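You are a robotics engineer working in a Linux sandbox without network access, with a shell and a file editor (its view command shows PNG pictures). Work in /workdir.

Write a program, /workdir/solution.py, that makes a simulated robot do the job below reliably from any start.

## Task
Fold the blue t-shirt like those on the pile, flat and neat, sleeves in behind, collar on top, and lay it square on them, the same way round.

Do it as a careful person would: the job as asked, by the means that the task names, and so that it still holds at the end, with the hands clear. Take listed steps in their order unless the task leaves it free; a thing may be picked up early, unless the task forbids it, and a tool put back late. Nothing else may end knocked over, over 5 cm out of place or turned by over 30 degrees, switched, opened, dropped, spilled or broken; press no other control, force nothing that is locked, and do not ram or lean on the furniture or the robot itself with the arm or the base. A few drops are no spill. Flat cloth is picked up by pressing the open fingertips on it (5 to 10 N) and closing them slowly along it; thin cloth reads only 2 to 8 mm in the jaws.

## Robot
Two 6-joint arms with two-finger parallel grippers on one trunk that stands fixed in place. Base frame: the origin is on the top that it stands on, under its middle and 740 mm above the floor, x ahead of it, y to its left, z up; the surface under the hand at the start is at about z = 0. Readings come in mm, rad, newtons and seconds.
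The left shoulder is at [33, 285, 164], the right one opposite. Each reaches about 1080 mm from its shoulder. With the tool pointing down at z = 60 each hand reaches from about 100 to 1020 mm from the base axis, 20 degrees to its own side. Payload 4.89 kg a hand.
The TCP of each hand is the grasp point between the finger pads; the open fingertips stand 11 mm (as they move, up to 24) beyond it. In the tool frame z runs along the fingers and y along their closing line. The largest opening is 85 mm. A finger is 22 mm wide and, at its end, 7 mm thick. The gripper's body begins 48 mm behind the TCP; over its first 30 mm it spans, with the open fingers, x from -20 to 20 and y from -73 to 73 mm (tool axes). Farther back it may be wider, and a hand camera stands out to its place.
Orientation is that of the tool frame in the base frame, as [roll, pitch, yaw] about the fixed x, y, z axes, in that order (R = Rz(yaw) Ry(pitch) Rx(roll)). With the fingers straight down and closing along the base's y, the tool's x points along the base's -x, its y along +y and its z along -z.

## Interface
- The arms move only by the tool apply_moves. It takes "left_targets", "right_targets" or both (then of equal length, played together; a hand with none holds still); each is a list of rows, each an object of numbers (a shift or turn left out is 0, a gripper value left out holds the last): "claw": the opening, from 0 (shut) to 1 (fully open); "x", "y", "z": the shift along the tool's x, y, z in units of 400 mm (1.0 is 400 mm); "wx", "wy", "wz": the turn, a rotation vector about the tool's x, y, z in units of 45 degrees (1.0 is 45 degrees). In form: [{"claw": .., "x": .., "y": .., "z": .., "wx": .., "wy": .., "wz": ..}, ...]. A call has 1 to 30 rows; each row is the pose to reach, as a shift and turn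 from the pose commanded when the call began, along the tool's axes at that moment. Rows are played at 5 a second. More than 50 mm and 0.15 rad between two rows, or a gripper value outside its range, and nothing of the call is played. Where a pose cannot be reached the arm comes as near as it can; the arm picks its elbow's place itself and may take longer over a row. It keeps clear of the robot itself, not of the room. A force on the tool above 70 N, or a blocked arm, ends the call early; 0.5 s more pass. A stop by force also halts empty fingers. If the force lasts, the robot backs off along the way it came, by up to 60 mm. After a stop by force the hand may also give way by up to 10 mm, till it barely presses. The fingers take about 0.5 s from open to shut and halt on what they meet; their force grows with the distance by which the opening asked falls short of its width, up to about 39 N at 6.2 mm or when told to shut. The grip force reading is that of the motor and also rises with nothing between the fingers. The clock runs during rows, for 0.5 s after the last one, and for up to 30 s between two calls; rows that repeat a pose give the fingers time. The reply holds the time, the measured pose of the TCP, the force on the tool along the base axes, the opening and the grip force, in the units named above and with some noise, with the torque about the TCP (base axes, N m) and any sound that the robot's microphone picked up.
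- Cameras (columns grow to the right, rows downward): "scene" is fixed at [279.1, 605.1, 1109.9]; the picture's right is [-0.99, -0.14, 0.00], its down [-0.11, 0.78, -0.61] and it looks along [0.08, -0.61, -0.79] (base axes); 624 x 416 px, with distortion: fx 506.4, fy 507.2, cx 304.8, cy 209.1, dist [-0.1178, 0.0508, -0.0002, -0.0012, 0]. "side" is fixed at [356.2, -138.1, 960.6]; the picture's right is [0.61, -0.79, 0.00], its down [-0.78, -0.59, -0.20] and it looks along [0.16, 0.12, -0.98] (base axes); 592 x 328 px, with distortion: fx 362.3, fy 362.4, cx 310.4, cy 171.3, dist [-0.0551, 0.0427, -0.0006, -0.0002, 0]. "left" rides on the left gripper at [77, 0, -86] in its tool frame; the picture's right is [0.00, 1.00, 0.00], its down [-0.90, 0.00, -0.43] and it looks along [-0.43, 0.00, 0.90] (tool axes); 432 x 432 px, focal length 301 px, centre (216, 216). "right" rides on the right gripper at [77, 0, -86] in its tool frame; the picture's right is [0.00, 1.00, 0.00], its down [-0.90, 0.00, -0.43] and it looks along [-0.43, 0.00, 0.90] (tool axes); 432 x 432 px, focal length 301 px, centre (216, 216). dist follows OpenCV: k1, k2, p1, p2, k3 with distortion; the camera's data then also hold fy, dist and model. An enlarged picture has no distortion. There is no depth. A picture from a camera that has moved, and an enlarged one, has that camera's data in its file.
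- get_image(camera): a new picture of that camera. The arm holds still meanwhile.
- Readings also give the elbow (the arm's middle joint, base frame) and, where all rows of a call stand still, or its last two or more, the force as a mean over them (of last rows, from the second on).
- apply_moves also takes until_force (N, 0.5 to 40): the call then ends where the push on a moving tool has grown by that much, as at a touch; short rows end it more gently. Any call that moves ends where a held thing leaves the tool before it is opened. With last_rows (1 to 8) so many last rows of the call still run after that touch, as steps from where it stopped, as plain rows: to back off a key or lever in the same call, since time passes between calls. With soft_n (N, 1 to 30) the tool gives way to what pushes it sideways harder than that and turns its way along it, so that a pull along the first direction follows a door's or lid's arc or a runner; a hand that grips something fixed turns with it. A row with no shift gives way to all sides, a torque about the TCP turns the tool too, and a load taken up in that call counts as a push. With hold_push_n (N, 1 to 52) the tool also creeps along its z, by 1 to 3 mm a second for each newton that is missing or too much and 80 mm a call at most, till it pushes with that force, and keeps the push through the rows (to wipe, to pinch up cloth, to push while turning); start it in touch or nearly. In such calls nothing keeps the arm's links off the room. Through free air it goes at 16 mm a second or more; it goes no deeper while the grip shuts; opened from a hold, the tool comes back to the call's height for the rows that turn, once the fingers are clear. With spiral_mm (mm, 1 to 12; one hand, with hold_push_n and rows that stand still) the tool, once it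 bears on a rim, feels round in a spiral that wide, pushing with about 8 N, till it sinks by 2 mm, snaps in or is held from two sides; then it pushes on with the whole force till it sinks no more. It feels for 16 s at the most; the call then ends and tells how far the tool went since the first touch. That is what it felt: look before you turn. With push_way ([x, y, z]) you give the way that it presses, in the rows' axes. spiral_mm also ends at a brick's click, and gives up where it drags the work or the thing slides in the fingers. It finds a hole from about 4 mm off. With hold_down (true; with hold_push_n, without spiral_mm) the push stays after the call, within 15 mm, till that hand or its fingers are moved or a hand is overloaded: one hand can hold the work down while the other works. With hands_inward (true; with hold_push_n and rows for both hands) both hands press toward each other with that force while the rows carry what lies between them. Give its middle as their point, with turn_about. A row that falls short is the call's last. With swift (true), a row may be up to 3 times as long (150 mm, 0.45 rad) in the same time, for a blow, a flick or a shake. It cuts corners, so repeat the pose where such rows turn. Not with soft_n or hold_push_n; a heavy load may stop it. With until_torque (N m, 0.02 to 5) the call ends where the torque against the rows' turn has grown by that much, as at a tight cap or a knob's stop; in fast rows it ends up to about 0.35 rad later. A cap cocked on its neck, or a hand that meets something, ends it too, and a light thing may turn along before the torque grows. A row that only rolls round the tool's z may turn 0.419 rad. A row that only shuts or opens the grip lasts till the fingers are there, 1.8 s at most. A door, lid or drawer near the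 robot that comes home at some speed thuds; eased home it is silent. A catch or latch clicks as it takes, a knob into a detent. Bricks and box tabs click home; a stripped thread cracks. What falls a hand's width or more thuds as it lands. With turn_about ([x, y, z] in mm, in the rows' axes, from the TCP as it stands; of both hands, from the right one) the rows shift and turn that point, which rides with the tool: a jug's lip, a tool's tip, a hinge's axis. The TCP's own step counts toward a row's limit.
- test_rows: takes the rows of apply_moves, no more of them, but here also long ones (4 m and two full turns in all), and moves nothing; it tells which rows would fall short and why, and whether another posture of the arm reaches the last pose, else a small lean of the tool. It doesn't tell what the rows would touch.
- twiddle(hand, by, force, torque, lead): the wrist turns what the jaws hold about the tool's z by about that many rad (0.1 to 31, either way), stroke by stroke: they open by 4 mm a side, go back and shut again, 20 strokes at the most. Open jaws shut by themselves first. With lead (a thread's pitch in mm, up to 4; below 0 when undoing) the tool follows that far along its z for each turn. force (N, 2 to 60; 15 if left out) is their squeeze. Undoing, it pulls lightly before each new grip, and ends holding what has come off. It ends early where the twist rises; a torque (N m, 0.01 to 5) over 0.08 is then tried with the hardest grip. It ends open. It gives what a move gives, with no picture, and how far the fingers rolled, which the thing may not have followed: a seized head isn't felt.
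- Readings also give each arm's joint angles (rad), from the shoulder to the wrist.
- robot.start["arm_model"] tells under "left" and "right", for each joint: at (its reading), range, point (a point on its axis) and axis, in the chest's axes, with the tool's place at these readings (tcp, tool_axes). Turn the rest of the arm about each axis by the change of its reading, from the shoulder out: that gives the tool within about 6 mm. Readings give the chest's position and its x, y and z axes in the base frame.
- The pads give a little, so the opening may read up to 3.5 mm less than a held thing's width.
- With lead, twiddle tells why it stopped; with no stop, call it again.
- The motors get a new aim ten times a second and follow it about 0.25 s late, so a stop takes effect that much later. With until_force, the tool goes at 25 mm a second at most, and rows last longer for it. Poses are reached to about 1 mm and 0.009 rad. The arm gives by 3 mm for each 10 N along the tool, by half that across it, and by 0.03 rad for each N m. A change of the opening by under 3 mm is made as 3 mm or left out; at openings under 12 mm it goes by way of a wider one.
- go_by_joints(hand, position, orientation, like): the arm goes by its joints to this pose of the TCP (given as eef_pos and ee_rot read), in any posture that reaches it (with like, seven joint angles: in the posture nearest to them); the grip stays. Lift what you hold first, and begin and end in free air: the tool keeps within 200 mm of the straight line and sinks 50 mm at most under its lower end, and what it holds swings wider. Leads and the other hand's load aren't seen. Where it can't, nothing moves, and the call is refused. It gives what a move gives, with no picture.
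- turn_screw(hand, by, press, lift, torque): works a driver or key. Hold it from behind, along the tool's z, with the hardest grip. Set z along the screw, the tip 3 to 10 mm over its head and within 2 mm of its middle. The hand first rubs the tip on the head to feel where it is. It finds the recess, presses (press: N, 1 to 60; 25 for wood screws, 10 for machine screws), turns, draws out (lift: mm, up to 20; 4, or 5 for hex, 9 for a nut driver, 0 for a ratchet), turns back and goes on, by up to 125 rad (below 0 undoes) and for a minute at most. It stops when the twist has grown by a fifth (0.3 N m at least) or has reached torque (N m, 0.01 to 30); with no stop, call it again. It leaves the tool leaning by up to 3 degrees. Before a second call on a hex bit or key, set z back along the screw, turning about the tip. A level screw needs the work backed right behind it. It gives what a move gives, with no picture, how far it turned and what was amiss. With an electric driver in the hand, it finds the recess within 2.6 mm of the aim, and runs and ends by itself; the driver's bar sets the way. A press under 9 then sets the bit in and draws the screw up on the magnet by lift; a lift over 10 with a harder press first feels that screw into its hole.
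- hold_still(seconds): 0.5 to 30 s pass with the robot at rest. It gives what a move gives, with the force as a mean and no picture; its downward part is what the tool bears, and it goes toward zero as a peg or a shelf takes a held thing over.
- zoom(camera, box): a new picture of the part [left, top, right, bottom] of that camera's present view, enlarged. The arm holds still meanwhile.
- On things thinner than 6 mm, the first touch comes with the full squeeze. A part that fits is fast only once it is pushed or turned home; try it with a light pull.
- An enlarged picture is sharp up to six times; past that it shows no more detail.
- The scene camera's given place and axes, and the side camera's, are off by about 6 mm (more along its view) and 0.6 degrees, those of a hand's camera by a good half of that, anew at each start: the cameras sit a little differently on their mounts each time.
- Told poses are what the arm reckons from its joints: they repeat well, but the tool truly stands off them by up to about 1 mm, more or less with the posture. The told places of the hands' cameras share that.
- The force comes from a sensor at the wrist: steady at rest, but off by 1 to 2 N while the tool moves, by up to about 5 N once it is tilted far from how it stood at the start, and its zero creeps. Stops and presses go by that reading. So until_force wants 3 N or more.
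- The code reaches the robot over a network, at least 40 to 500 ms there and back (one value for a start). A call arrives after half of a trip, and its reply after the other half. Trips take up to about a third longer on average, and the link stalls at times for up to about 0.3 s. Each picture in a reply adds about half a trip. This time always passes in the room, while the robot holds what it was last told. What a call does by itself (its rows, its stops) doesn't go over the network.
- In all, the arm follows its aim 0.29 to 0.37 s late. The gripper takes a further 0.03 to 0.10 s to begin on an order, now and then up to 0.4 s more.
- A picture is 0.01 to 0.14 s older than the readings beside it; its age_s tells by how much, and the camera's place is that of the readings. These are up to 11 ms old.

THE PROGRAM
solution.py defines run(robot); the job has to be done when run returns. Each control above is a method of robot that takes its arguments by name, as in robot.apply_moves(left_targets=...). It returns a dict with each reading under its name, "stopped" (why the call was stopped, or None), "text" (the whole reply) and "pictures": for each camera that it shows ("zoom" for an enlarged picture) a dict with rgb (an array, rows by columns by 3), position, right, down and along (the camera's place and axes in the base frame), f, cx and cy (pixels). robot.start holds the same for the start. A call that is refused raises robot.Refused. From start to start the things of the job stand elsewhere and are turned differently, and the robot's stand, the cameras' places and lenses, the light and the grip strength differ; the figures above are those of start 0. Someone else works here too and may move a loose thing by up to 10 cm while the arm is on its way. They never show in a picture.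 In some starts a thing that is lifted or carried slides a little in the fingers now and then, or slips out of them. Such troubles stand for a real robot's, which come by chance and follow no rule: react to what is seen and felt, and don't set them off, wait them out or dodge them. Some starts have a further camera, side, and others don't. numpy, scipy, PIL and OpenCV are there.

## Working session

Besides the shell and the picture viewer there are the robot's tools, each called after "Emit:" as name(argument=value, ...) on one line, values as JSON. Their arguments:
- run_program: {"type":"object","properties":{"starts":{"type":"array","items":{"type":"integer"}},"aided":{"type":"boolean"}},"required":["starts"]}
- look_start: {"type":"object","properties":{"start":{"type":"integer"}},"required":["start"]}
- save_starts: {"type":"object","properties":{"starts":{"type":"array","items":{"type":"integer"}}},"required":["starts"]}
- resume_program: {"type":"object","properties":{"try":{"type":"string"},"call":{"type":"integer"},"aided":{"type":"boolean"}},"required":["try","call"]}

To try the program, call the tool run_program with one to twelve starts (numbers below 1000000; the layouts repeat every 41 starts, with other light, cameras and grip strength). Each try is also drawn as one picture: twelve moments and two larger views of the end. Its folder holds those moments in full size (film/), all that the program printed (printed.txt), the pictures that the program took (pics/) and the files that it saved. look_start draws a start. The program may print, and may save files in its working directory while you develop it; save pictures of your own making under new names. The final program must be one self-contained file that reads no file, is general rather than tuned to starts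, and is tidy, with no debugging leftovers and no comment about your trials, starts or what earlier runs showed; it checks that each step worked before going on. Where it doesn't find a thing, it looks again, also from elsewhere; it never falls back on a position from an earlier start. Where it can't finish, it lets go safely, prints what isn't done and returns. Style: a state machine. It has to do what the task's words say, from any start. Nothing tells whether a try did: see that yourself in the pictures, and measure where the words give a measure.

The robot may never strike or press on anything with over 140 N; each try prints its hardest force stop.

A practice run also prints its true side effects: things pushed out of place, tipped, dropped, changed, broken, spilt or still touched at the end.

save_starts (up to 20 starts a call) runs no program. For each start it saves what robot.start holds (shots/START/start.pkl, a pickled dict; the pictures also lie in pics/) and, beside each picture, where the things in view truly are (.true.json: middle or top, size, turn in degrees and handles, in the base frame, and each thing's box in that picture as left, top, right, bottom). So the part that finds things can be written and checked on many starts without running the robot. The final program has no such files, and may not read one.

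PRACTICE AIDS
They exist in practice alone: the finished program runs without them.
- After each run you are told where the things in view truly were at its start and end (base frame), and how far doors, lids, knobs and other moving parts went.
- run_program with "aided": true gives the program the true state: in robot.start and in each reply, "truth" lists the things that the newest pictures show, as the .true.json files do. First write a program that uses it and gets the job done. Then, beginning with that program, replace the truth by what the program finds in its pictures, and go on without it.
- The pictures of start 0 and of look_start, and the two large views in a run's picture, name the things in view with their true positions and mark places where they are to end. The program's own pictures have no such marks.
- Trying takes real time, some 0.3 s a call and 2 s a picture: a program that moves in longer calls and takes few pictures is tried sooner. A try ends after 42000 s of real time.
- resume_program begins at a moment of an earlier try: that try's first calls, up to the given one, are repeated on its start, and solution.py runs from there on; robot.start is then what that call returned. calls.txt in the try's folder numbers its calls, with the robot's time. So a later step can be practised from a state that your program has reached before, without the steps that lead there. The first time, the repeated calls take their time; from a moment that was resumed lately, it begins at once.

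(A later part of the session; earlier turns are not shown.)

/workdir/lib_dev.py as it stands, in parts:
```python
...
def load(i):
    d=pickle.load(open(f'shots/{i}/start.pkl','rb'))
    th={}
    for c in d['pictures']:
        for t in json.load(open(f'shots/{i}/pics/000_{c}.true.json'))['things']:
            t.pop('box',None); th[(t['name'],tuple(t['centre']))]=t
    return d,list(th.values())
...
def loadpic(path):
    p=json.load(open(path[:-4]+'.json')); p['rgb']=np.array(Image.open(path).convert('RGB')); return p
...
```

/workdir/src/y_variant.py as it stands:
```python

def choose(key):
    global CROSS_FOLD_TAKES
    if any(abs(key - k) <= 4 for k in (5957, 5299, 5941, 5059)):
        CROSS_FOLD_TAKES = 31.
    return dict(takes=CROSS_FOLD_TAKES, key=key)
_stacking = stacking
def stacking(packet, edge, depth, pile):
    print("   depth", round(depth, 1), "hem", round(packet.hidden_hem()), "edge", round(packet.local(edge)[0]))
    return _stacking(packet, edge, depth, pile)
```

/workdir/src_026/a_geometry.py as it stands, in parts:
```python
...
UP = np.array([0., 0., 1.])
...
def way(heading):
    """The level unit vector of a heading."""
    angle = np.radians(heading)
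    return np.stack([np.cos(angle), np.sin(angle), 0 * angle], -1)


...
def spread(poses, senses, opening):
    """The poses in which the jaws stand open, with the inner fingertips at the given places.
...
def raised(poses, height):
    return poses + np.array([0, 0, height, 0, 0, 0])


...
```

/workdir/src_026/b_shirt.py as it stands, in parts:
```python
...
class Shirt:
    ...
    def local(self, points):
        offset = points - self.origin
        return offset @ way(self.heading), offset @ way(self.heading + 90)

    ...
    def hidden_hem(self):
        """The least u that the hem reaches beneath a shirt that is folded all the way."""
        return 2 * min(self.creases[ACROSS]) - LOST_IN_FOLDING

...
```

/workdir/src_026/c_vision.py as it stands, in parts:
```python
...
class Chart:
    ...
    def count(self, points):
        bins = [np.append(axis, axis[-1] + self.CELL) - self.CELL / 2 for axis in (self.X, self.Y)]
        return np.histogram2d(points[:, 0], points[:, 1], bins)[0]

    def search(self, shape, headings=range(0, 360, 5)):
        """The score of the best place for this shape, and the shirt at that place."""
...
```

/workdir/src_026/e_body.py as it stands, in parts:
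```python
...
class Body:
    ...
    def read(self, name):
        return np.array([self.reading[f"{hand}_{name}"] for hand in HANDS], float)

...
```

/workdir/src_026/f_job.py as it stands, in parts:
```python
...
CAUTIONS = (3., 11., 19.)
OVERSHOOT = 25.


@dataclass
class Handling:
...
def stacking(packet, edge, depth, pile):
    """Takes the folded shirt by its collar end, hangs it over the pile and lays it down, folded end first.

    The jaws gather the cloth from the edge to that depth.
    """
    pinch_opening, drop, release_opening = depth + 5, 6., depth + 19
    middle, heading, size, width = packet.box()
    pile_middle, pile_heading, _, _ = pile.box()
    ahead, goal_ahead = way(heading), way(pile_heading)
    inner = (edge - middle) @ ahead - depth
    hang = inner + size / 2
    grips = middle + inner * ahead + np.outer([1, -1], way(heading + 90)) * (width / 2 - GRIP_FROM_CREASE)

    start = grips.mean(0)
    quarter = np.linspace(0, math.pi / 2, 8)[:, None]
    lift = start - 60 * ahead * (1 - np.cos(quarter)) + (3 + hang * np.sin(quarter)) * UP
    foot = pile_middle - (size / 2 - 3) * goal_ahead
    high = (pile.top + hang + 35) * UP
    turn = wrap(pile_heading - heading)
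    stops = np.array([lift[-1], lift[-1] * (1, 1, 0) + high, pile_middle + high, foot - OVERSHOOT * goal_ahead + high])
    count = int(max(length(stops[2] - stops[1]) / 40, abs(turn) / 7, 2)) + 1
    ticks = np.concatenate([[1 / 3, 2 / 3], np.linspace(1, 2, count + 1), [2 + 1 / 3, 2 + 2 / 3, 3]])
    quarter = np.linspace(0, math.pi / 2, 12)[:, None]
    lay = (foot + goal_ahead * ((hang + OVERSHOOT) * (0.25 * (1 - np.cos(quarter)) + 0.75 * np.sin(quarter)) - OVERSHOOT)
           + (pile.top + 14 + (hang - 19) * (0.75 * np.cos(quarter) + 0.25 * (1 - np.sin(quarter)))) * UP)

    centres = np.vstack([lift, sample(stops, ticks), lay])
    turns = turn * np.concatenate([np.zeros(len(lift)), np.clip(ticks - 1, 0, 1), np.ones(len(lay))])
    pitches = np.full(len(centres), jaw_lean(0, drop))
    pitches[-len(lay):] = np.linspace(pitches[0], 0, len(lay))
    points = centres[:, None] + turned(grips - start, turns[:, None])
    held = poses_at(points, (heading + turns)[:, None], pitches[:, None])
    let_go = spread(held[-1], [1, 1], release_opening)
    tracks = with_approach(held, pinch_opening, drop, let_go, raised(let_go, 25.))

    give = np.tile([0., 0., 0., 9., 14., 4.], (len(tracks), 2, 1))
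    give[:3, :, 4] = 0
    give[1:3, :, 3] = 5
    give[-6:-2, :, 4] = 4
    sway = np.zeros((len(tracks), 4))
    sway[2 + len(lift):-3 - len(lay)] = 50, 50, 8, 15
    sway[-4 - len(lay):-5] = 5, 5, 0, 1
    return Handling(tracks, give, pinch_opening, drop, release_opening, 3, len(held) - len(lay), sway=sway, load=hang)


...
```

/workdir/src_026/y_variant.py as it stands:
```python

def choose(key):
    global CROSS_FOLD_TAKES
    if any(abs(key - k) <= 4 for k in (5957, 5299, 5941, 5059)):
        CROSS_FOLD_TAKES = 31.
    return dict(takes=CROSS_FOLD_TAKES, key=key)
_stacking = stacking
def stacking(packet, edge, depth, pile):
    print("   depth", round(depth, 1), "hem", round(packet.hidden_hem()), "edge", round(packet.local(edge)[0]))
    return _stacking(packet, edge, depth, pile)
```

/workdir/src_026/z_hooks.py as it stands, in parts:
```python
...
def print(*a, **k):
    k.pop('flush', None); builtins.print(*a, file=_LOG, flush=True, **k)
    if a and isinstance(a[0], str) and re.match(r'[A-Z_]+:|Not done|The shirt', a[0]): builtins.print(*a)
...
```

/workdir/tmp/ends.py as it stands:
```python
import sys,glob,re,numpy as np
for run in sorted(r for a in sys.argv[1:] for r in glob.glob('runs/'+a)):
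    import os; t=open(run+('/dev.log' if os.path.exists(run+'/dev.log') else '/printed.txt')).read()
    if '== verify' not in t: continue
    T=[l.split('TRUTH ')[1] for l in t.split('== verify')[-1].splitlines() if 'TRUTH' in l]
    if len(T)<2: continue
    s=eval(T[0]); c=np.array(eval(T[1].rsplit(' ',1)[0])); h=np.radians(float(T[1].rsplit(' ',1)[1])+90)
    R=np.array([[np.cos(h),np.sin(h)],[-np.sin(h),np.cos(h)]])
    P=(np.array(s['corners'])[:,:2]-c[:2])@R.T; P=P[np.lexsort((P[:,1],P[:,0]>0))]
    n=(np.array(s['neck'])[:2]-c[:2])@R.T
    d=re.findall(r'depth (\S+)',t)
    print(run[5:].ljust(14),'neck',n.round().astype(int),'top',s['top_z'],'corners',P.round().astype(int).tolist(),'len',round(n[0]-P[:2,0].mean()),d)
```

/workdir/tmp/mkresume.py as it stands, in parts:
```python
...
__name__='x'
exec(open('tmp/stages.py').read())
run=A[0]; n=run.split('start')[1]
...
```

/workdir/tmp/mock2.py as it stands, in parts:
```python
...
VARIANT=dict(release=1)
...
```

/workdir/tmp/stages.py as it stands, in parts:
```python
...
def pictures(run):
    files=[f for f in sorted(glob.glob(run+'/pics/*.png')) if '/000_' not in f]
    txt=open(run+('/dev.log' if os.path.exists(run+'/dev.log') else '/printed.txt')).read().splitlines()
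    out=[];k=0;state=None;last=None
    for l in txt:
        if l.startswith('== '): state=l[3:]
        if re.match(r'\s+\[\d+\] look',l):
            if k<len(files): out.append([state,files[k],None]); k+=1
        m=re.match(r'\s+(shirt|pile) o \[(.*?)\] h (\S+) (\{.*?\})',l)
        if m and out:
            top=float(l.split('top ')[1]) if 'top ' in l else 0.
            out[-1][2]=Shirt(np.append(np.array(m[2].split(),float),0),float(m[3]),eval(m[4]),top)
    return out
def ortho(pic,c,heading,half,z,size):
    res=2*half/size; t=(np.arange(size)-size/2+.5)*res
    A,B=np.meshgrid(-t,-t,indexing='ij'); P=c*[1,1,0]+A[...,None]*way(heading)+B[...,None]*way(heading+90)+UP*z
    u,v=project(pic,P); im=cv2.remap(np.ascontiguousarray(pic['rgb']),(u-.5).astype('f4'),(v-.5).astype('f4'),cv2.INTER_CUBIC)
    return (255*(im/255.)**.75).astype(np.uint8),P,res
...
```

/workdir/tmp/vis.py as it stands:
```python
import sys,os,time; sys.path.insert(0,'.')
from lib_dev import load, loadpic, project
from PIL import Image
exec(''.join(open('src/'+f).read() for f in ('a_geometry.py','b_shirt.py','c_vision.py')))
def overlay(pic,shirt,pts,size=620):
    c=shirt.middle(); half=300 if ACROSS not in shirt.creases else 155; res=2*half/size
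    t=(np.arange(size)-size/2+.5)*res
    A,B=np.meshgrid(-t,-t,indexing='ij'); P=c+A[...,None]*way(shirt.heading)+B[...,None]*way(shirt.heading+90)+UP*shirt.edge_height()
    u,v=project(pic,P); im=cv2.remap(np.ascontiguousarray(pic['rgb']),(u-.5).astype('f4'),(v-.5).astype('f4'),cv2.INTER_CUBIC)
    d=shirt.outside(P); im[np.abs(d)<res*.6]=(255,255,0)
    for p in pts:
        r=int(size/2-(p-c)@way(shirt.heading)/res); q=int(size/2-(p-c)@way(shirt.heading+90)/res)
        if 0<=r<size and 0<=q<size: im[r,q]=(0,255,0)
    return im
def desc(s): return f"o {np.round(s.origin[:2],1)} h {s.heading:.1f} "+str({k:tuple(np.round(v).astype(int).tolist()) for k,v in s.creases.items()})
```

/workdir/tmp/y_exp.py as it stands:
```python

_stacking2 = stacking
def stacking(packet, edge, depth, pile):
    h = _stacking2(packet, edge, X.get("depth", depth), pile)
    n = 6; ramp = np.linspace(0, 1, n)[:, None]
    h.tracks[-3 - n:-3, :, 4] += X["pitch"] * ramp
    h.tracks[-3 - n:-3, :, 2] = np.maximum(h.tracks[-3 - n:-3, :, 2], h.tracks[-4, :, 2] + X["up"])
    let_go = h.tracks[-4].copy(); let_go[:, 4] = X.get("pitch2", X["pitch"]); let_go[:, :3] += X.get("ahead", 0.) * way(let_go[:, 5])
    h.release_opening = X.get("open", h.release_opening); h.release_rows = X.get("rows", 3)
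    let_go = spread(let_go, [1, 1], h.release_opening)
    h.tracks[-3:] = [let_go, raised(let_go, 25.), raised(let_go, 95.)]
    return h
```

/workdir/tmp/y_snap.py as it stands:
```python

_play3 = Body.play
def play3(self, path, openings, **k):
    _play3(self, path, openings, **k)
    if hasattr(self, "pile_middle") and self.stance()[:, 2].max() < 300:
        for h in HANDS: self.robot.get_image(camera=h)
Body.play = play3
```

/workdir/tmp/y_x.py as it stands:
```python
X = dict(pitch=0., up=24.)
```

View /workdir/tmp/m1.png

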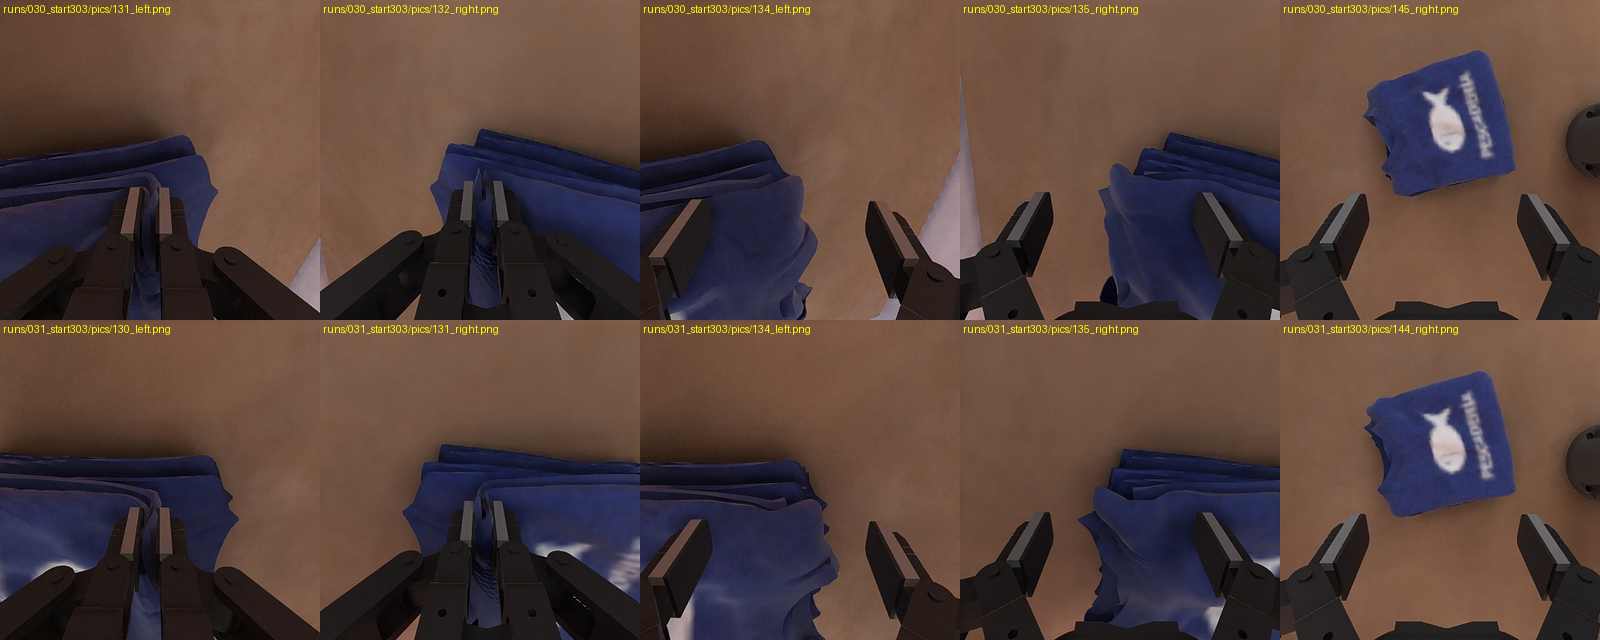

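```bash
cd /workdir && echo 'X = dict(pitch=0., up=38.)' > tmp/y_x.py; ./build.sh dev src/y_variant.py tmp/y_resume.py tmp/y_exp.py tmp/y_snap.py tmp/y_x.py
```

```text
1376 solution.py
```

Emit:
resume_program(try="025_start303", call=76, aided=true)

```text
start 303: the program ran to its end; ended at 197 s after 43 calls; force stops 0; side effects: none; picture: runs/032_start303/film.png
truly, at the start (base frame, mm): blue t-shirt middle [369.0, 39.0, 2.0], its own corners (two of the hem, then the upper outer ends) [[523.0, -201.0, 2.0], [191.0, -183.0, 2.0], [124.0, 167.0, 3.0], [628.0, 140.0, 3.0]], the middle of its top edge [380.0, 242.0, 2.0], 100% lying open; folded blue t-shirt middle [371.0, -436.0, 52.0], turned -76.0 degrees; folded blue t-shirt middle [377.0, -426.0, 31.0], turned -75.0 degrees; folded blue t-shirt middle [373.0, -432.0, 10.0], turned -78.0 degrees
truly, at the end (base frame, mm): blue t-shirt middle [373.0, -439.0, 76.0], its own corners (two of the hem, then the upper outer ends) [[442.0, -384.0, 75.0], [450.0, -444.0, 75.0], [389.0, -500.0, 72.0], [403.0, -454.0, 83.0]], the middle of its top edge [482.0, -420.0, 64.0], 28% lying open; folded blue t-shirt middle [371.0, -436.0, 52.0], turned -76.0 degrees; folded blue t-shirt middle [377.0, -426.0, 31.0], turned -75.0 degrees; folded blue t-shirt middle [373.0, -432.0, 10.0], turned -78.0 degrees
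The shirt lies folded on the pile.
```

```bash
cd /workdir && echo 'X = dict(pitch=0., up=28., rows=9)' > tmp/y_x.py; ./build.sh dev src/y_variant.py tmp/y_resume.py tmp/y_exp.py tmp/y_snap.py tmp/y_x.py
```

```text
1376 solution.py
```

Emit:
resume_program(try="025_start303", call=76, aided=true)

```text
start 303: the program ran to its end; ended at 199 s after 43 calls; force stops 0; side effects: none; picture: runs/033_start303/film.png
truly, at the start (base frame, mm): blue t-shirt middle [369.0, 39.0, 2.0], its own corners (two of the hem, then the upper outer ends) [[523.0, -201.0, 2.0], [191.0, -183.0, 2.0], [124.0, 167.0, 3.0], [628.0, 140.0, 3.0]], the middle of its top edge [380.0, 242.0, 2.0], 100% lying open; folded blue t-shirt middle [371.0, -436.0, 52.0], turned -76.0 degrees; folded blue t-shirt middle [377.0, -426.0, 31.0], turned -75.0 degrees; folded blue t-shirt middle [373.0, -432.0, 10.0], turned -78.0 degrees
truly, at the end (base frame, mm): blue t-shirt middle [365.0, -441.0, 77.0], its own corners (two of the hem, then the upper outer ends) [[433.0, -387.0, 77.0], [443.0, -447.0, 79.0], [381.0, -501.0, 72.0], [394.0, -455.0, 82.0]], the middle of its top edge [449.0, -423.0, 65.0], 26% lying open; folded blue t-shirt middle [371.0, -436.0, 52.0], turned -76.0 degrees; folded blue t-shirt middle [377.0, -426.0, 31.0], turned -75.0 degrees; folded blue t-shirt middle [373.0, -432.0, 10.0], turned -78.0 degrees
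The shirt lies folded on the pile.
```

```bash
cd /workdir && echo 'X = dict(pitch=-20., up=30.)' > tmp/y_x.py; ./build.sh dev src/y_variant.py tmp/y_resume.py tmp/y_exp.py tmp/y_snap.py tmp/y_x.py
```

```text
1376 solution.py
```

Emit:
resume_program(try="025_start303", call=76, aided=true)

```text
start 303: the program ran to its end; ended at 198 s after 43 calls; force stops 0; side effects: none; picture: runs/034_start303/film.png
truly, at the start (base frame, mm): blue t-shirt middle [369.0, 39.0, 2.0], its own corners (two of the hem, then the upper outer ends) [[523.0, -201.0, 2.0], [191.0, -183.0, 2.0], [124.0, 167.0, 3.0], [628.0, 140.0, 3.0]], the middle of its top edge [380.0, 242.0, 2.0], 100% lying open; folded blue t-shirt middle [371.0, -436.0, 52.0], turned -76.0 degrees; folded blue t-shirt middle [377.0, -426.0, 31.0], turned -75.0 degrees; folded blue t-shirt middle [373.0, -432.0, 10.0], turned -78.0 degrees
truly, at the end (base frame, mm): blue t-shirt middle [375.0, -438.0, 76.0], its own corners (two of the hem, then the upper outer ends) [[444.0, -385.0, 76.0], [452.0, -443.0, 76.0], [391.0, -499.0, 73.0], [403.0, -452.0, 82.0]], the middle of its top edge [480.0, -420.0, 64.0], 27% lying open; folded blue t-shirt middle [371.0, -436.0, 52.0], turned -76.0 degrees; folded blue t-shirt middle [377.0, -426.0, 31.0], turned -75.0 degrees; folded blue t-shirt middle [373.0, -432.0, 10.0], turned -78.0 degrees
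The shirt lies folded on the pile.
```

```bash
cd /workdir && python3 tmp/ends.py '03*' && cat > tmp/lasts.py <<'EOF'
import sys
A=sys.argv[1:]
__name__='x'
exec(open('tmp/stages.py').read())
tiles=[];S=400
for run in sorted(r for a in A for r in glob.glob('runs/'+a)):
    l=[l for l in open(run+'/dev.log') if l.startswith('   pile o')][-1]; m=re.search(r'box \[(.*?)\] (\S+)',l)
    c,h=np.append(np.array(m[1].split(),float),0),float(m[2])
    im,P,res=ortho(loadpic(sorted(glob.glob(run+'/pics/*.png'))[-1]),c,h,140,78,S)
    g=im.astype('f4'); im=np.clip(g+1.2*(g-cv2.GaussianBlur(g,(0,0),6)),0,255).astype('u1')
    u,v=(P-c)@way(h),(P-c)@way(h+90); d=np.maximum(np.abs(u)-114.5,np.abs(v)-94.5)
    im[(np.abs(d)<res*.5)&((np.indices((S,S)).sum(0)//4)%2==0)]=(255,255,0)
    cv2.putText(im,run[5:],(4,14),0,.45,(255,255,255),1); tiles.append(im)
while len(tiles)%4: tiles.append(np.zeros_like(tiles[0]))
Image.fromarray(np.vstack([np.hstack(tiles[i:i+4]) for i in range(0,len(tiles),4)])).save('tmp/m1.png')
EOF
python3 tmp/lasts.py '02[89]*' '03*'
```

```text
030_start303   neck [88 -8] top 100 corners [[-96, -99], [-95, 92], [104, -83], [98, 83]] len 183 ['62.1']
031_start303   neck [98 -8] top 101 corners [[-99, -98], [-95, 93], [99, -90], [99, 84]] len 195 ['62.2']
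032_start303   neck [112 -11] top 100 corners [[-97, -96], [-92, 93], [109, -90], [112, 84]] len 206 ['62.3']
033_start303   neck [79 -6] top 110 corners [[-104, -97], [-100, 93], [83, -91], [92, 85]] len 181 ['62.2']
034_start303   neck [110 -11] top 100 corners [[-94, -95], [-90, 95], [110, -88], [113, 84]] len 201 ['61.6']
```

View /workdir/tmp/m1.png

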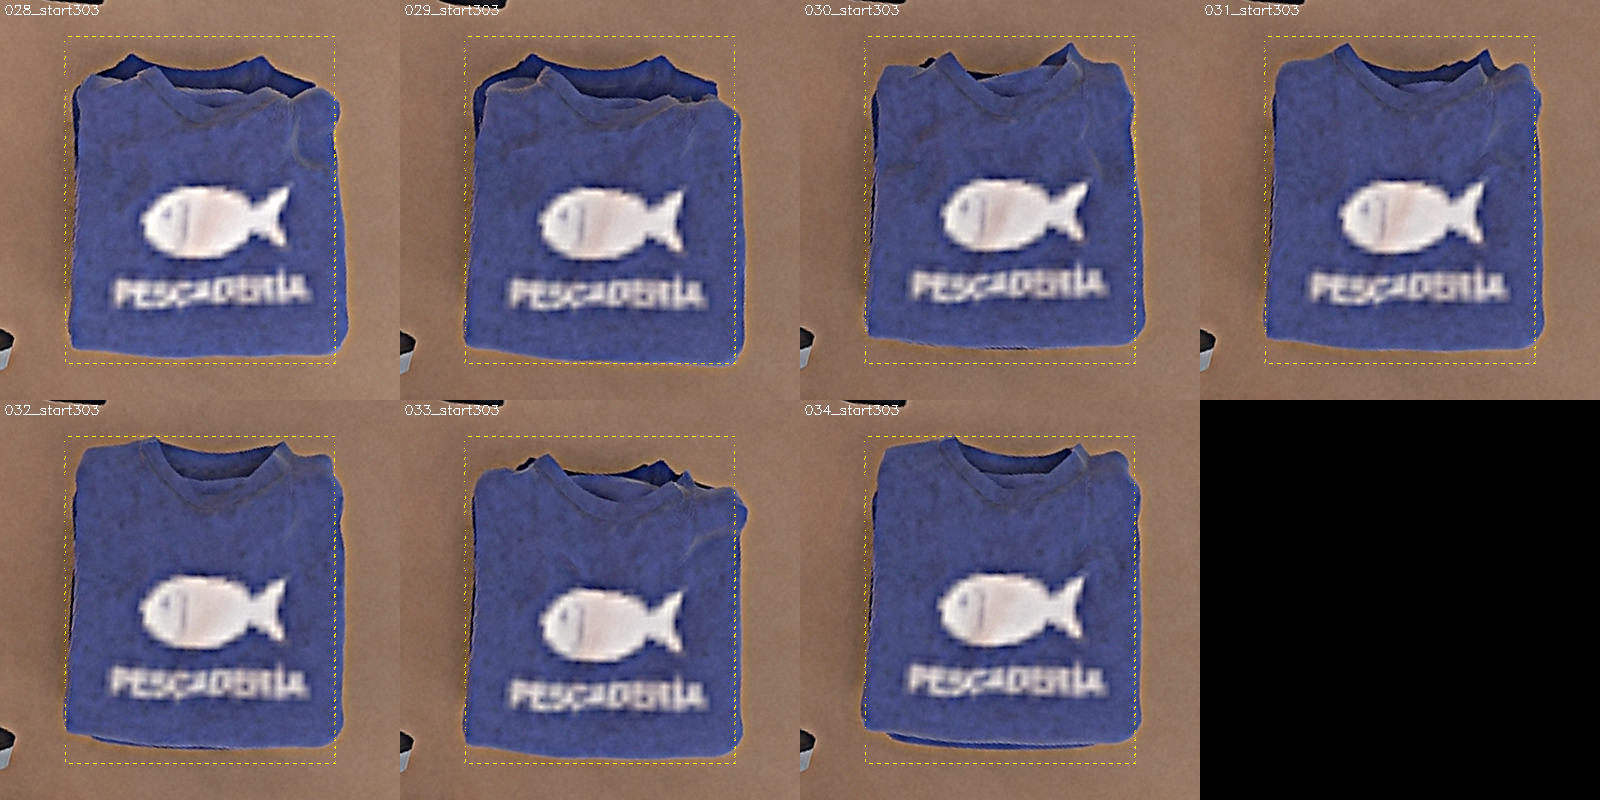

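```bash
cd /workdir && cat > tmp/y_exp.py <<'EOF'

_stacking2 = stacking
def stacking(packet, edge, depth, pile):
    h = _stacking2(packet, edge, X.get("depth", depth), pile)
    n = 6; ramp = np.linspace(0, 1, n)[:, None]
    h.tracks[-3 - n:-3, :, 4] += X["pitch"] * ramp
    h.tracks[-3 - n:-3, :, 2] += X["up"] * ramp ** 1.5
    h.tracks[-3 - n:-3, :, :3] -= X["back"] * ramp[..., None] ** 1.5 * way(h.tracks[-4, :, 5])
    let_go = h.tracks[-4].copy()
    h.release_opening = X.get("open", h.release_opening); h.release_rows = X.get("rows", 3)
    if not X.get("still"): let_go = spread(let_go, [1, 1], h.release_opening)
    h.tracks[-3:] = [let_go, raised(let_go, 25.), raised(let_go, 95.)]
    return h
EOF
echo 'X = dict(pitch=0., up=38., back=12., still=1, rows=1, open=80.)' > tmp/y_x.py; ./build.sh dev src/y_variant.py tmp/y_resume.py tmp/y_exp.py tmp/y_snap.py tmp/y_x.py
```

```text
1377 solution.py
```

Emit:
resume_program(try="025_start303", call=76, aided=true)

```text
start 303: the program ran to its end; ended at 198 s after 43 calls; force stops 0; side effects: none; picture: runs/035_start303/film.png
truly, at the start (base frame, mm): blue t-shirt middle [369.0, 39.0, 2.0], its own corners (two of the hem, then the upper outer ends) [[523.0, -201.0, 2.0], [191.0, -183.0, 2.0], [124.0, 167.0, 3.0], [628.0, 140.0, 3.0]], the middle of its top edge [380.0, 242.0, 2.0], 100% lying open; folded blue t-shirt middle [371.0, -436.0, 52.0], turned -76.0 degrees; folded blue t-shirt middle [377.0, -426.0, 31.0], turned -75.0 degrees; folded blue t-shirt middle [373.0, -432.0, 10.0], turned -78.0 degrees
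truly, at the end (base frame, mm): blue t-shirt middle [357.0, -445.0, 76.0], its own corners (two of the hem, then the upper outer ends) [[425.0, -389.0, 76.0], [434.0, -449.0, 76.0], [373.0, -505.0, 72.0], [387.0, -459.0, 83.0]], the middle of its top edge [467.0, -431.0, 64.0], 28% lying open; folded blue t-shirt middle [371.0, -436.0, 52.0], turned -76.0 degrees; folded blue t-shirt middle [377.0, -426.0, 31.0], turned -75.0 degrees; folded blue t-shirt middle [373.0, -432.0, 10.0], turned -78.0 degrees
The shirt lies folded on the pile.
```

```bash
cd /workdir && echo 'X = dict(pitch=0., up=38., back=12., rows=2)' > tmp/y_x.py; ./build.sh dev src/y_variant.py tmp/y_resume.py tmp/y_exp.py tmp/y_snap.py tmp/y_x.py
```

```text
1377 solution.py
```

Emit:
resume_program(try="025_start303", call=76, aided=true)

```text
start 303: the program ran to its end; ended at 199 s after 43 calls; force stops 0; side effects: none; picture: runs/036_start303/film.png
truly, at the start (base frame, mm): blue t-shirt middle [369.0, 39.0, 2.0], its own corners (two of the hem, then the upper outer ends) [[523.0, -201.0, 2.0], [191.0, -183.0, 2.0], [124.0, 167.0, 3.0], [628.0, 140.0, 3.0]], the middle of its top edge [380.0, 242.0, 2.0], 100% lying open; folded blue t-shirt middle [371.0, -436.0, 52.0], turned -76.0 degrees; folded blue t-shirt middle [377.0, -426.0, 31.0], turned -75.0 degrees; folded blue t-shirt middle [373.0, -432.0, 10.0], turned -78.0 degrees
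truly, at the end (base frame, mm): blue t-shirt middle [361.0, -441.0, 76.0], its own corners (two of the hem, then the upper outer ends) [[429.0, -386.0, 75.0], [439.0, -447.0, 74.0], [378.0, -503.0, 73.0], [391.0, -456.0, 83.0]], the middle of its top edge [476.0, -416.0, 64.0], 29% lying open; folded blue t-shirt middle [371.0, -436.0, 52.0], turned -76.0 degrees; folded blue t-shirt middle [377.0, -426.0, 31.0], turned -75.0 degrees; folded blue t-shirt middle [373.0, -432.0, 10.0], turned -78.0 degrees
The shirt lies folded on the pile.
```

```bash
cd /workdir && echo 'X = dict(pitch=-15., up=48., back=14., still=1, rows=1, open=80.)' > tmp/y_x.py; ./build.sh dev src/y_variant.py tmp/y_resume.py tmp/y_exp.py tmp/y_snap.py tmp/y_x.py
```

```text
1377 solution.py
```

Emit:
resume_program(try="025_start303", call=76, aided=true)

```text
start 303: the program ran to its end; ended at 199 s after 43 calls; force stops 0; side effects: none; picture: runs/037_start303/film.png
truly, at the start (base frame, mm): blue t-shirt middle [369.0, 39.0, 2.0], its own corners (two of the hem, then the upper outer ends) [[523.0, -201.0, 2.0], [191.0, -183.0, 2.0], [124.0, 167.0, 3.0], [628.0, 140.0, 3.0]], the middle of its top edge [380.0, 242.0, 2.0], 100% lying open; folded blue t-shirt middle [371.0, -436.0, 52.0], turned -76.0 degrees; folded blue t-shirt middle [377.0, -426.0, 31.0], turned -75.0 degrees; folded blue t-shirt middle [373.0, -432.0, 10.0], turned -78.0 degrees
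truly, at the end (base frame, mm): blue t-shirt middle [362.0, -443.0, 77.0], its own corners (two of the hem, then the upper outer ends) [[433.0, -381.0, 73.0], [440.0, -448.0, 78.0], [379.0, -504.0, 72.0], [391.0, -457.0, 82.0]], the middle of its top edge [441.0, -440.0, 71.0], 26% lying open; folded blue t-shirt middle [371.0, -436.0, 52.0], turned -76.0 degrees; folded blue t-shirt middle [377.0, -426.0, 31.0], turned -75.0 degrees; folded blue t-shirt middle [373.0, -432.0, 10.0], turned -78.0 degrees
The shirt lies folded on the pile.
```

```bash
cd /workdir && python3 tmp/ends.py '03*' && python3 tmp/lasts.py '03[25-7]*'
```

```text
030_start303   neck [88 -8] top 100 corners [[-96, -99], [-95, 92], [104, -83], [98, 83]] len 183 ['62.1']
031_start303   neck [98 -8] top 101 corners [[-99, -98], [-95, 93], [99, -90], [99, 84]] len 195 ['62.2']
032_start303   neck [112 -11] top 100 corners [[-97, -96], [-92, 93], [109, -90], [112, 84]] len 206 ['62.3']
033_start303   neck [79 -6] top 110 corners [[-104, -97], [-100, 93], [83, -91], [92, 85]] len 181 ['62.2']
034_start303   neck [110 -11] top 100 corners [[-94, -95], [-90, 95], [110, -88], [113, 84]] len 201 ['61.6']
035_start303   neck [ 94 -18] top 100 corners [[-113, -99], [-111, 91], [95, -90], [92, 83]] len 207 ['62.7']
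036_start303   neck [107  -6] top 100 corners [[-109, -97], [-107, 94], [101, -87], [98, 88]] len 214 ['62.1']
037_start303   neck [ 67 -21] top 105 corners [[-108, -97], [-105, 92], [101, -87], [74, 90]] len 173 ['62.1']
```

View /workdir/tmp/m1.png

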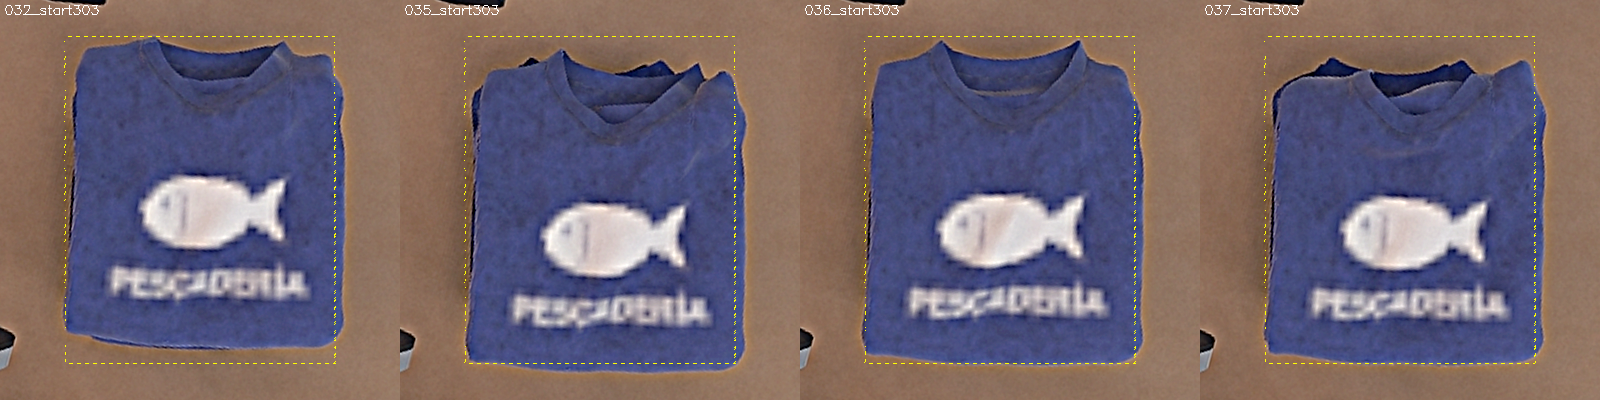

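```bash
cd /workdir && export OMP_NUM_THREADS=1 && python3 - <<'EOF'
p='src/f_job.py'; s=open(p).read()
def rep(a,b):
    global s
    assert s.count(a)==1,a
    s=s.replace(a,b)
rep('''    The jaws gather the cloth from the edge to that depth.
    """
    pinch_opening, drop, release_opening = depth + 5, 6., depth + 19
''','''    The jaws gather the cloth from the edge to that depth. They open a little above the pile, moving
    ahead, so that the gathered cloth has room to spring out flat.
    """
    pinch_opening, drop, release_opening = depth + 5, 6., 60.
''')
rep('''    lay = (foot + goal_ahead * ((hang + OVERSHOOT) * (0.25 * (1 - np.cos(quarter)) + 0.75 * np.sin(quarter)) - OVERSHOOT)
           + (pile.top + 14 + (hang - 19) * (0.75 * np.cos(quarter) + 0.25 * (1 - np.sin(quarter)))) * UP)
''','''    lay = (foot + goal_ahead * ((hang + OVERSHOOT) * (0.25 * (1 - np.cos(quarter)) + 0.75 * np.sin(quarter)) - OVERSHOOT)
           + (pile.top + 14 + (hang - 19) * (0.75 * np.cos(quarter) + 0.25 * (1 - np.sin(quarter)))) * UP)
    lay[-6:] += np.linspace(0, 1, 6)[:, None] ** 1.5 * (38 * UP - 12 * goal_ahead)
''')
rep("let_go = spread(held[-1], [1, 1], release_opening)","let_go = held[-1] + np.append(15 * goal_ahead, [0, 0, 0])")
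rep("release_opening, 3, len(held) - len(lay)","release_opening, 1, len(held) - len(lay)")
open(p,'w').write(s)
EOF
./build.sh dev src/y_variant.py tmp/y_resume.py
```

```text
1358 solution.py
```

Emit:
resume_program(try="025_start303", call=76, aided=true)

```text
start 303: the program ran to its end; ended at 197 s after 29 calls; force stops 0; side effects: none; picture: runs/038_start303/film.png
truly, at the start (base frame, mm): blue t-shirt middle [369.0, 39.0, 2.0], its own corners (two of the hem, then the upper outer ends) [[523.0, -201.0, 2.0], [191.0, -183.0, 2.0], [124.0, 167.0, 3.0], [628.0, 140.0, 3.0]], the middle of its top edge [380.0, 242.0, 2.0], 100% lying open; folded blue t-shirt middle [371.0, -436.0, 52.0], turned -76.0 degrees; folded blue t-shirt middle [377.0, -426.0, 31.0], turned -75.0 degrees; folded blue t-shirt middle [373.0, -432.0, 10.0], turned -78.0 degrees
truly, at the end (base frame, mm): blue t-shirt middle [365.0, -442.0, 76.0], its own corners (two of the hem, then the upper outer ends) [[433.0, -385.0, 76.0], [442.0, -446.0, 76.0], [382.0, -503.0, 72.0], [395.0, -457.0, 83.0]], the middle of its top edge [472.0, -420.0, 64.0], 28% lying open; folded blue t-shirt middle [371.0, -436.0, 52.0], turned -76.0 degrees; folded blue t-shirt middle [377.0, -426.0, 31.0], turned -75.0 degrees; folded blue t-shirt middle [373.0, -432.0, 10.0], turned -78.0 degrees
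The shirt lies folded on the pile.
```

```bash
cd /workdir && export OMP_NUM_THREADS=1 && python3 tmp/mkresume.py 025_start299 && ./build.sh dev src/y_variant.py tmp/y_resume.py && sed -n 74,78p runs/025_start299/calls.txt
```

```text
1358 solution.py
74 144.4 s apply_moves
75 147.8 s apply_moves
76 148.9 s hold_still
77 149.0 s get_image
78 152.0 s apply_moves
```

Emit:
resume_program(try="025_start299", call=76, aided=true)

```text
start 299: the program ran to its end; ended at 198 s after 29 calls; force stops 0; side effects: none; picture: runs/039_start299/film.png
truly, at the start (base frame, mm): blue t-shirt middle [378.0, 16.0, 2.0], its own corners (two of the hem, then the upper outer ends) [[551.0, -210.0, 2.0], [219.0, -221.0, 2.0], [122.0, 123.0, 3.0], [626.0, 139.0, 3.0]], the middle of its top edge [371.0, 219.0, 2.0], 100% lying open; folded blue t-shirt middle [345.0, -403.0, 52.0], turned -77.0 degrees; folded blue t-shirt middle [350.0, -393.0, 31.0], turned -76.0 degrees; folded blue t-shirt middle [347.0, -399.0, 10.0], turned -78.0 degrees
truly, at the end (base frame, mm): blue t-shirt middle [334.0, -403.0, 75.0], its own corners (two of the hem, then the upper outer ends) [[412.0, -350.0, 75.0], [415.0, -412.0, 76.0], [354.0, -361.0, 73.0], [375.0, -446.0, 80.0]], the middle of its top edge [432.0, -388.0, 64.0], 28% lying open; folded blue t-shirt middle [345.0, -403.0, 52.0], turned -77.0 degrees; folded blue t-shirt middle [350.0, -393.0, 31.0], turned -76.0 degrees; folded blue t-shirt middle [347.0, -399.0, 10.0], turned -78.0 degrees
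The shirt lies folded on the pile.
```

```bash
cd /workdir && python3 tmp/ends.py '03[6-9]*' && python3 tmp/lasts.py '03[689]*'
```

```text
036_start303   neck [107  -6] top 100 corners [[-109, -97], [-107, 94], [101, -87], [98, 88]] len 214 ['62.1']
037_start303   neck [ 67 -21] top 105 corners [[-108, -97], [-105, 92], [101, -87], [74, 90]] len 173 ['62.1']
038_start303   neck [102  -9] top 101 corners [[-104, -98], [-102, 90], [103, -88], [102, 86]] len 205 ['62.1']
039_start299   neck [88 -5] top 102 corners [[-108, -85], [-108, 103], [92, -90], [104, 87]] len 196 ['56.3']
```

View /workdir/tmp/m1.png

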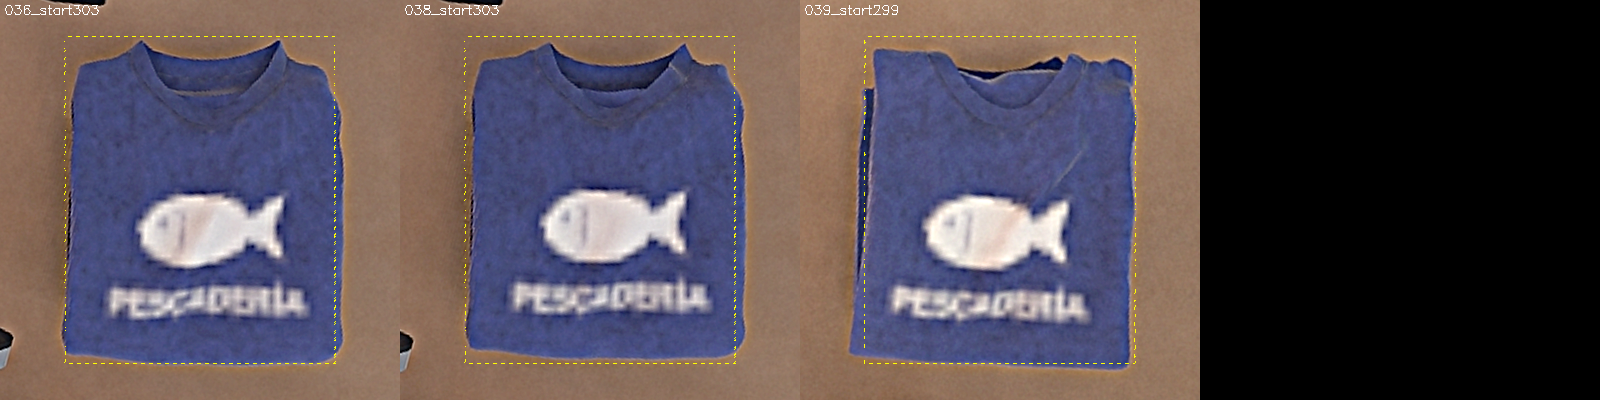

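```bash
cd /workdir && export OMP_NUM_THREADS=1 && python3 - <<'EOF'
p='src/f_job.py'; s=open(p).read()
def rep(a,b):
    global s
    assert s.count(a)==1,a
    s=s.replace(a,b)
rep('''    quarter = np.linspace(0, math.pi / 2, 12)[:, None]
    lay = (foot + goal_ahead * ((hang + OVERSHOOT) * (0.25 * (1 - np.cos(quarter)) + 0.75 * np.sin(quarter)) - OVERSHOOT)
           + (pile.top + 14 + (hang - 19) * (0.75 * np.cos(quarter) + 0.25 * (1 - np.sin(quarter)))) * UP)
    lay[-6:] += np.linspace(0, 1, 6)[:, None] ** 1.5 * (38 * UP - 12 * goal_ahead)
''','''    arc = np.radians(np.linspace(0, 64, 9))[:, None]
    lay = (foot + goal_ahead * ((hang + OVERSHOOT) * (0.25 * (1 - np.cos(arc)) + 0.75 * np.sin(arc)) - OVERSHOOT)
           + (pile.top + 14 + (hang - 19) * (0.75 * np.cos(arc) + 0.25 * (1 - np.sin(arc)))) * UP)
    lay = np.vstack([lay, foot + (hang - 14) * goal_ahead + (pile.top + LET_GO_HEIGHT) * UP])
''')
rep('''    quarter = np.linspace(0, math.pi / 2, 8)[:, None]
    lift = start - 60 * ahead * (1 - np.cos(quarter)) + (3 + hang * np.sin(quarter)) * UP''','''    arc = np.radians(np.linspace(0, 90, 8))[:, None]
    lift = start - 60 * ahead * (1 - np.cos(arc)) + (3 + hang * np.sin(arc)) * UP''')
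rep("np.append(15 * goal_ahead","np.append(LET_GO_AHEAD * goal_ahead")
rep("OVERSHOOT = 25.\n","OVERSHOOT = 25.\nLET_GO_HEIGHT = 52.\nLET_GO_AHEAD = 15.\n")
open(p,'w').write(s)
EOF
cat > src/y_variant.py <<'EOF'

def choose(key):
    return dict(long=key % 2, key=key)
_stacking = stacking
def stacking(packet, edge, depth, pile):
    global LET_GO_AHEAD
    print("   depth", round(depth, 1), "hem", round(packet.hidden_hem()), "edge", round(packet.local(edge)[0]))
    if VARIANT.get("long"): LET_GO_AHEAD = 30.
    h = _stacking(packet, edge, depth, pile)
    if VARIANT.get("long"): h.release_rows, h.release_opening = 2, 75.
    return h
EOF
python3 - <<'EOF'
import pickle
print([(i,int(round(pickle.load(open(f'/workdir/shots/{i}/start.pkl','rb'))['left_eef_pos'][0]*10))%2) for i in range(41)])
for i in (299,303): print(i,i%41,[pickle.load(open(f'/workdir/shots/{j}/start.pkl','rb'))['left_eef_pos'] for j in (i,i%41)])
EOF
./build.sh && (python3 tmp/mock2.py 0 7 27 | tail -30) && ./build.sh dev src/y_variant.py
```

```text
[(0, 0), (1, 0), (2, 0), (3, 1), (4, 1), (5, 0), (6, 0), (7, 1), (8, 0), (9, 1), (10, 0), (11, 0), (12, 1), (13, 1), (14, 0), (15, 1), (16, 1), (17, 0), (18, 0), (19, 0), (20, 1), (21, 0), (22, 1), (23, 1), (24, 1), (25, 1), (26, 0), (27, 1), (28, 0), (29, 0), (30, 1), (31, 0), (32, 1), (33, 1), (34, 0), (35, 0), (36, 0), (37, 0), (38, 1), (39, 1), (40, 1)]
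299 12 [[595.3, 300.9, 236.7], [503.3, 248.6, 274.9]]
303 16 [[529.5, 184.7, 324.5], [593.9, 246.9, 293.7]]
1249 solution.py
     2 option 0 pull 0 cost 36+0 m 10 r0 [-5. -8.] 3s
The shirt lies folded on the pile.
0 calls 83 rows 478 worst (4, 'Ltwist', 54) [ 2.6 -3.8  8.   0.3 -0.3  0.4] [ 3.3 -4.3  8.   0.3 -0.4  0.4] top 59.0 end [104, 104] 13s
     0 option 4 pull 70 cost 0+35 m 10 r0 [ 0. -0.] 1s
     2 option 2 pull 120 cost 0+60 m 10 r0 [-0.  0.] 11s
     3 option 0 pull 0 cost 328+0 m 7 r0 [-14.  -6.] 9s
The shirt lies folded on the pile.
7 calls 88 rows 470 worst (-13, 'Rwall:fore', 1) [ 3.  -4.3  8.   0.3 -0.4  0.5] [ 2.5 -4.1  8.2  0.3 -0.3  0.5] top 58.8 end [104, 93] 33s
     0 option 2 pull 35 cost 0+18 m 24 r0 [0. 0.] 0s
     2 option 0 pull 0 cost 59+0 m 8 r0 [-4. -6.] 3s
     3 option 0 pull 0 cost 168+0 m 9 r0 [-1.  1.] 9s
The shirt lies folded on the pile.
27 calls 83 rows 459 worst (7, 'pair:w2-w3', 54) [ 2.7 -3.9  8.   0.3 -0.4  0.5] [ 2.9 -4.1  7.9  0.3 -0.4  0.5] top 59.0 end [104, 81] 23s
1350 solution.py
```

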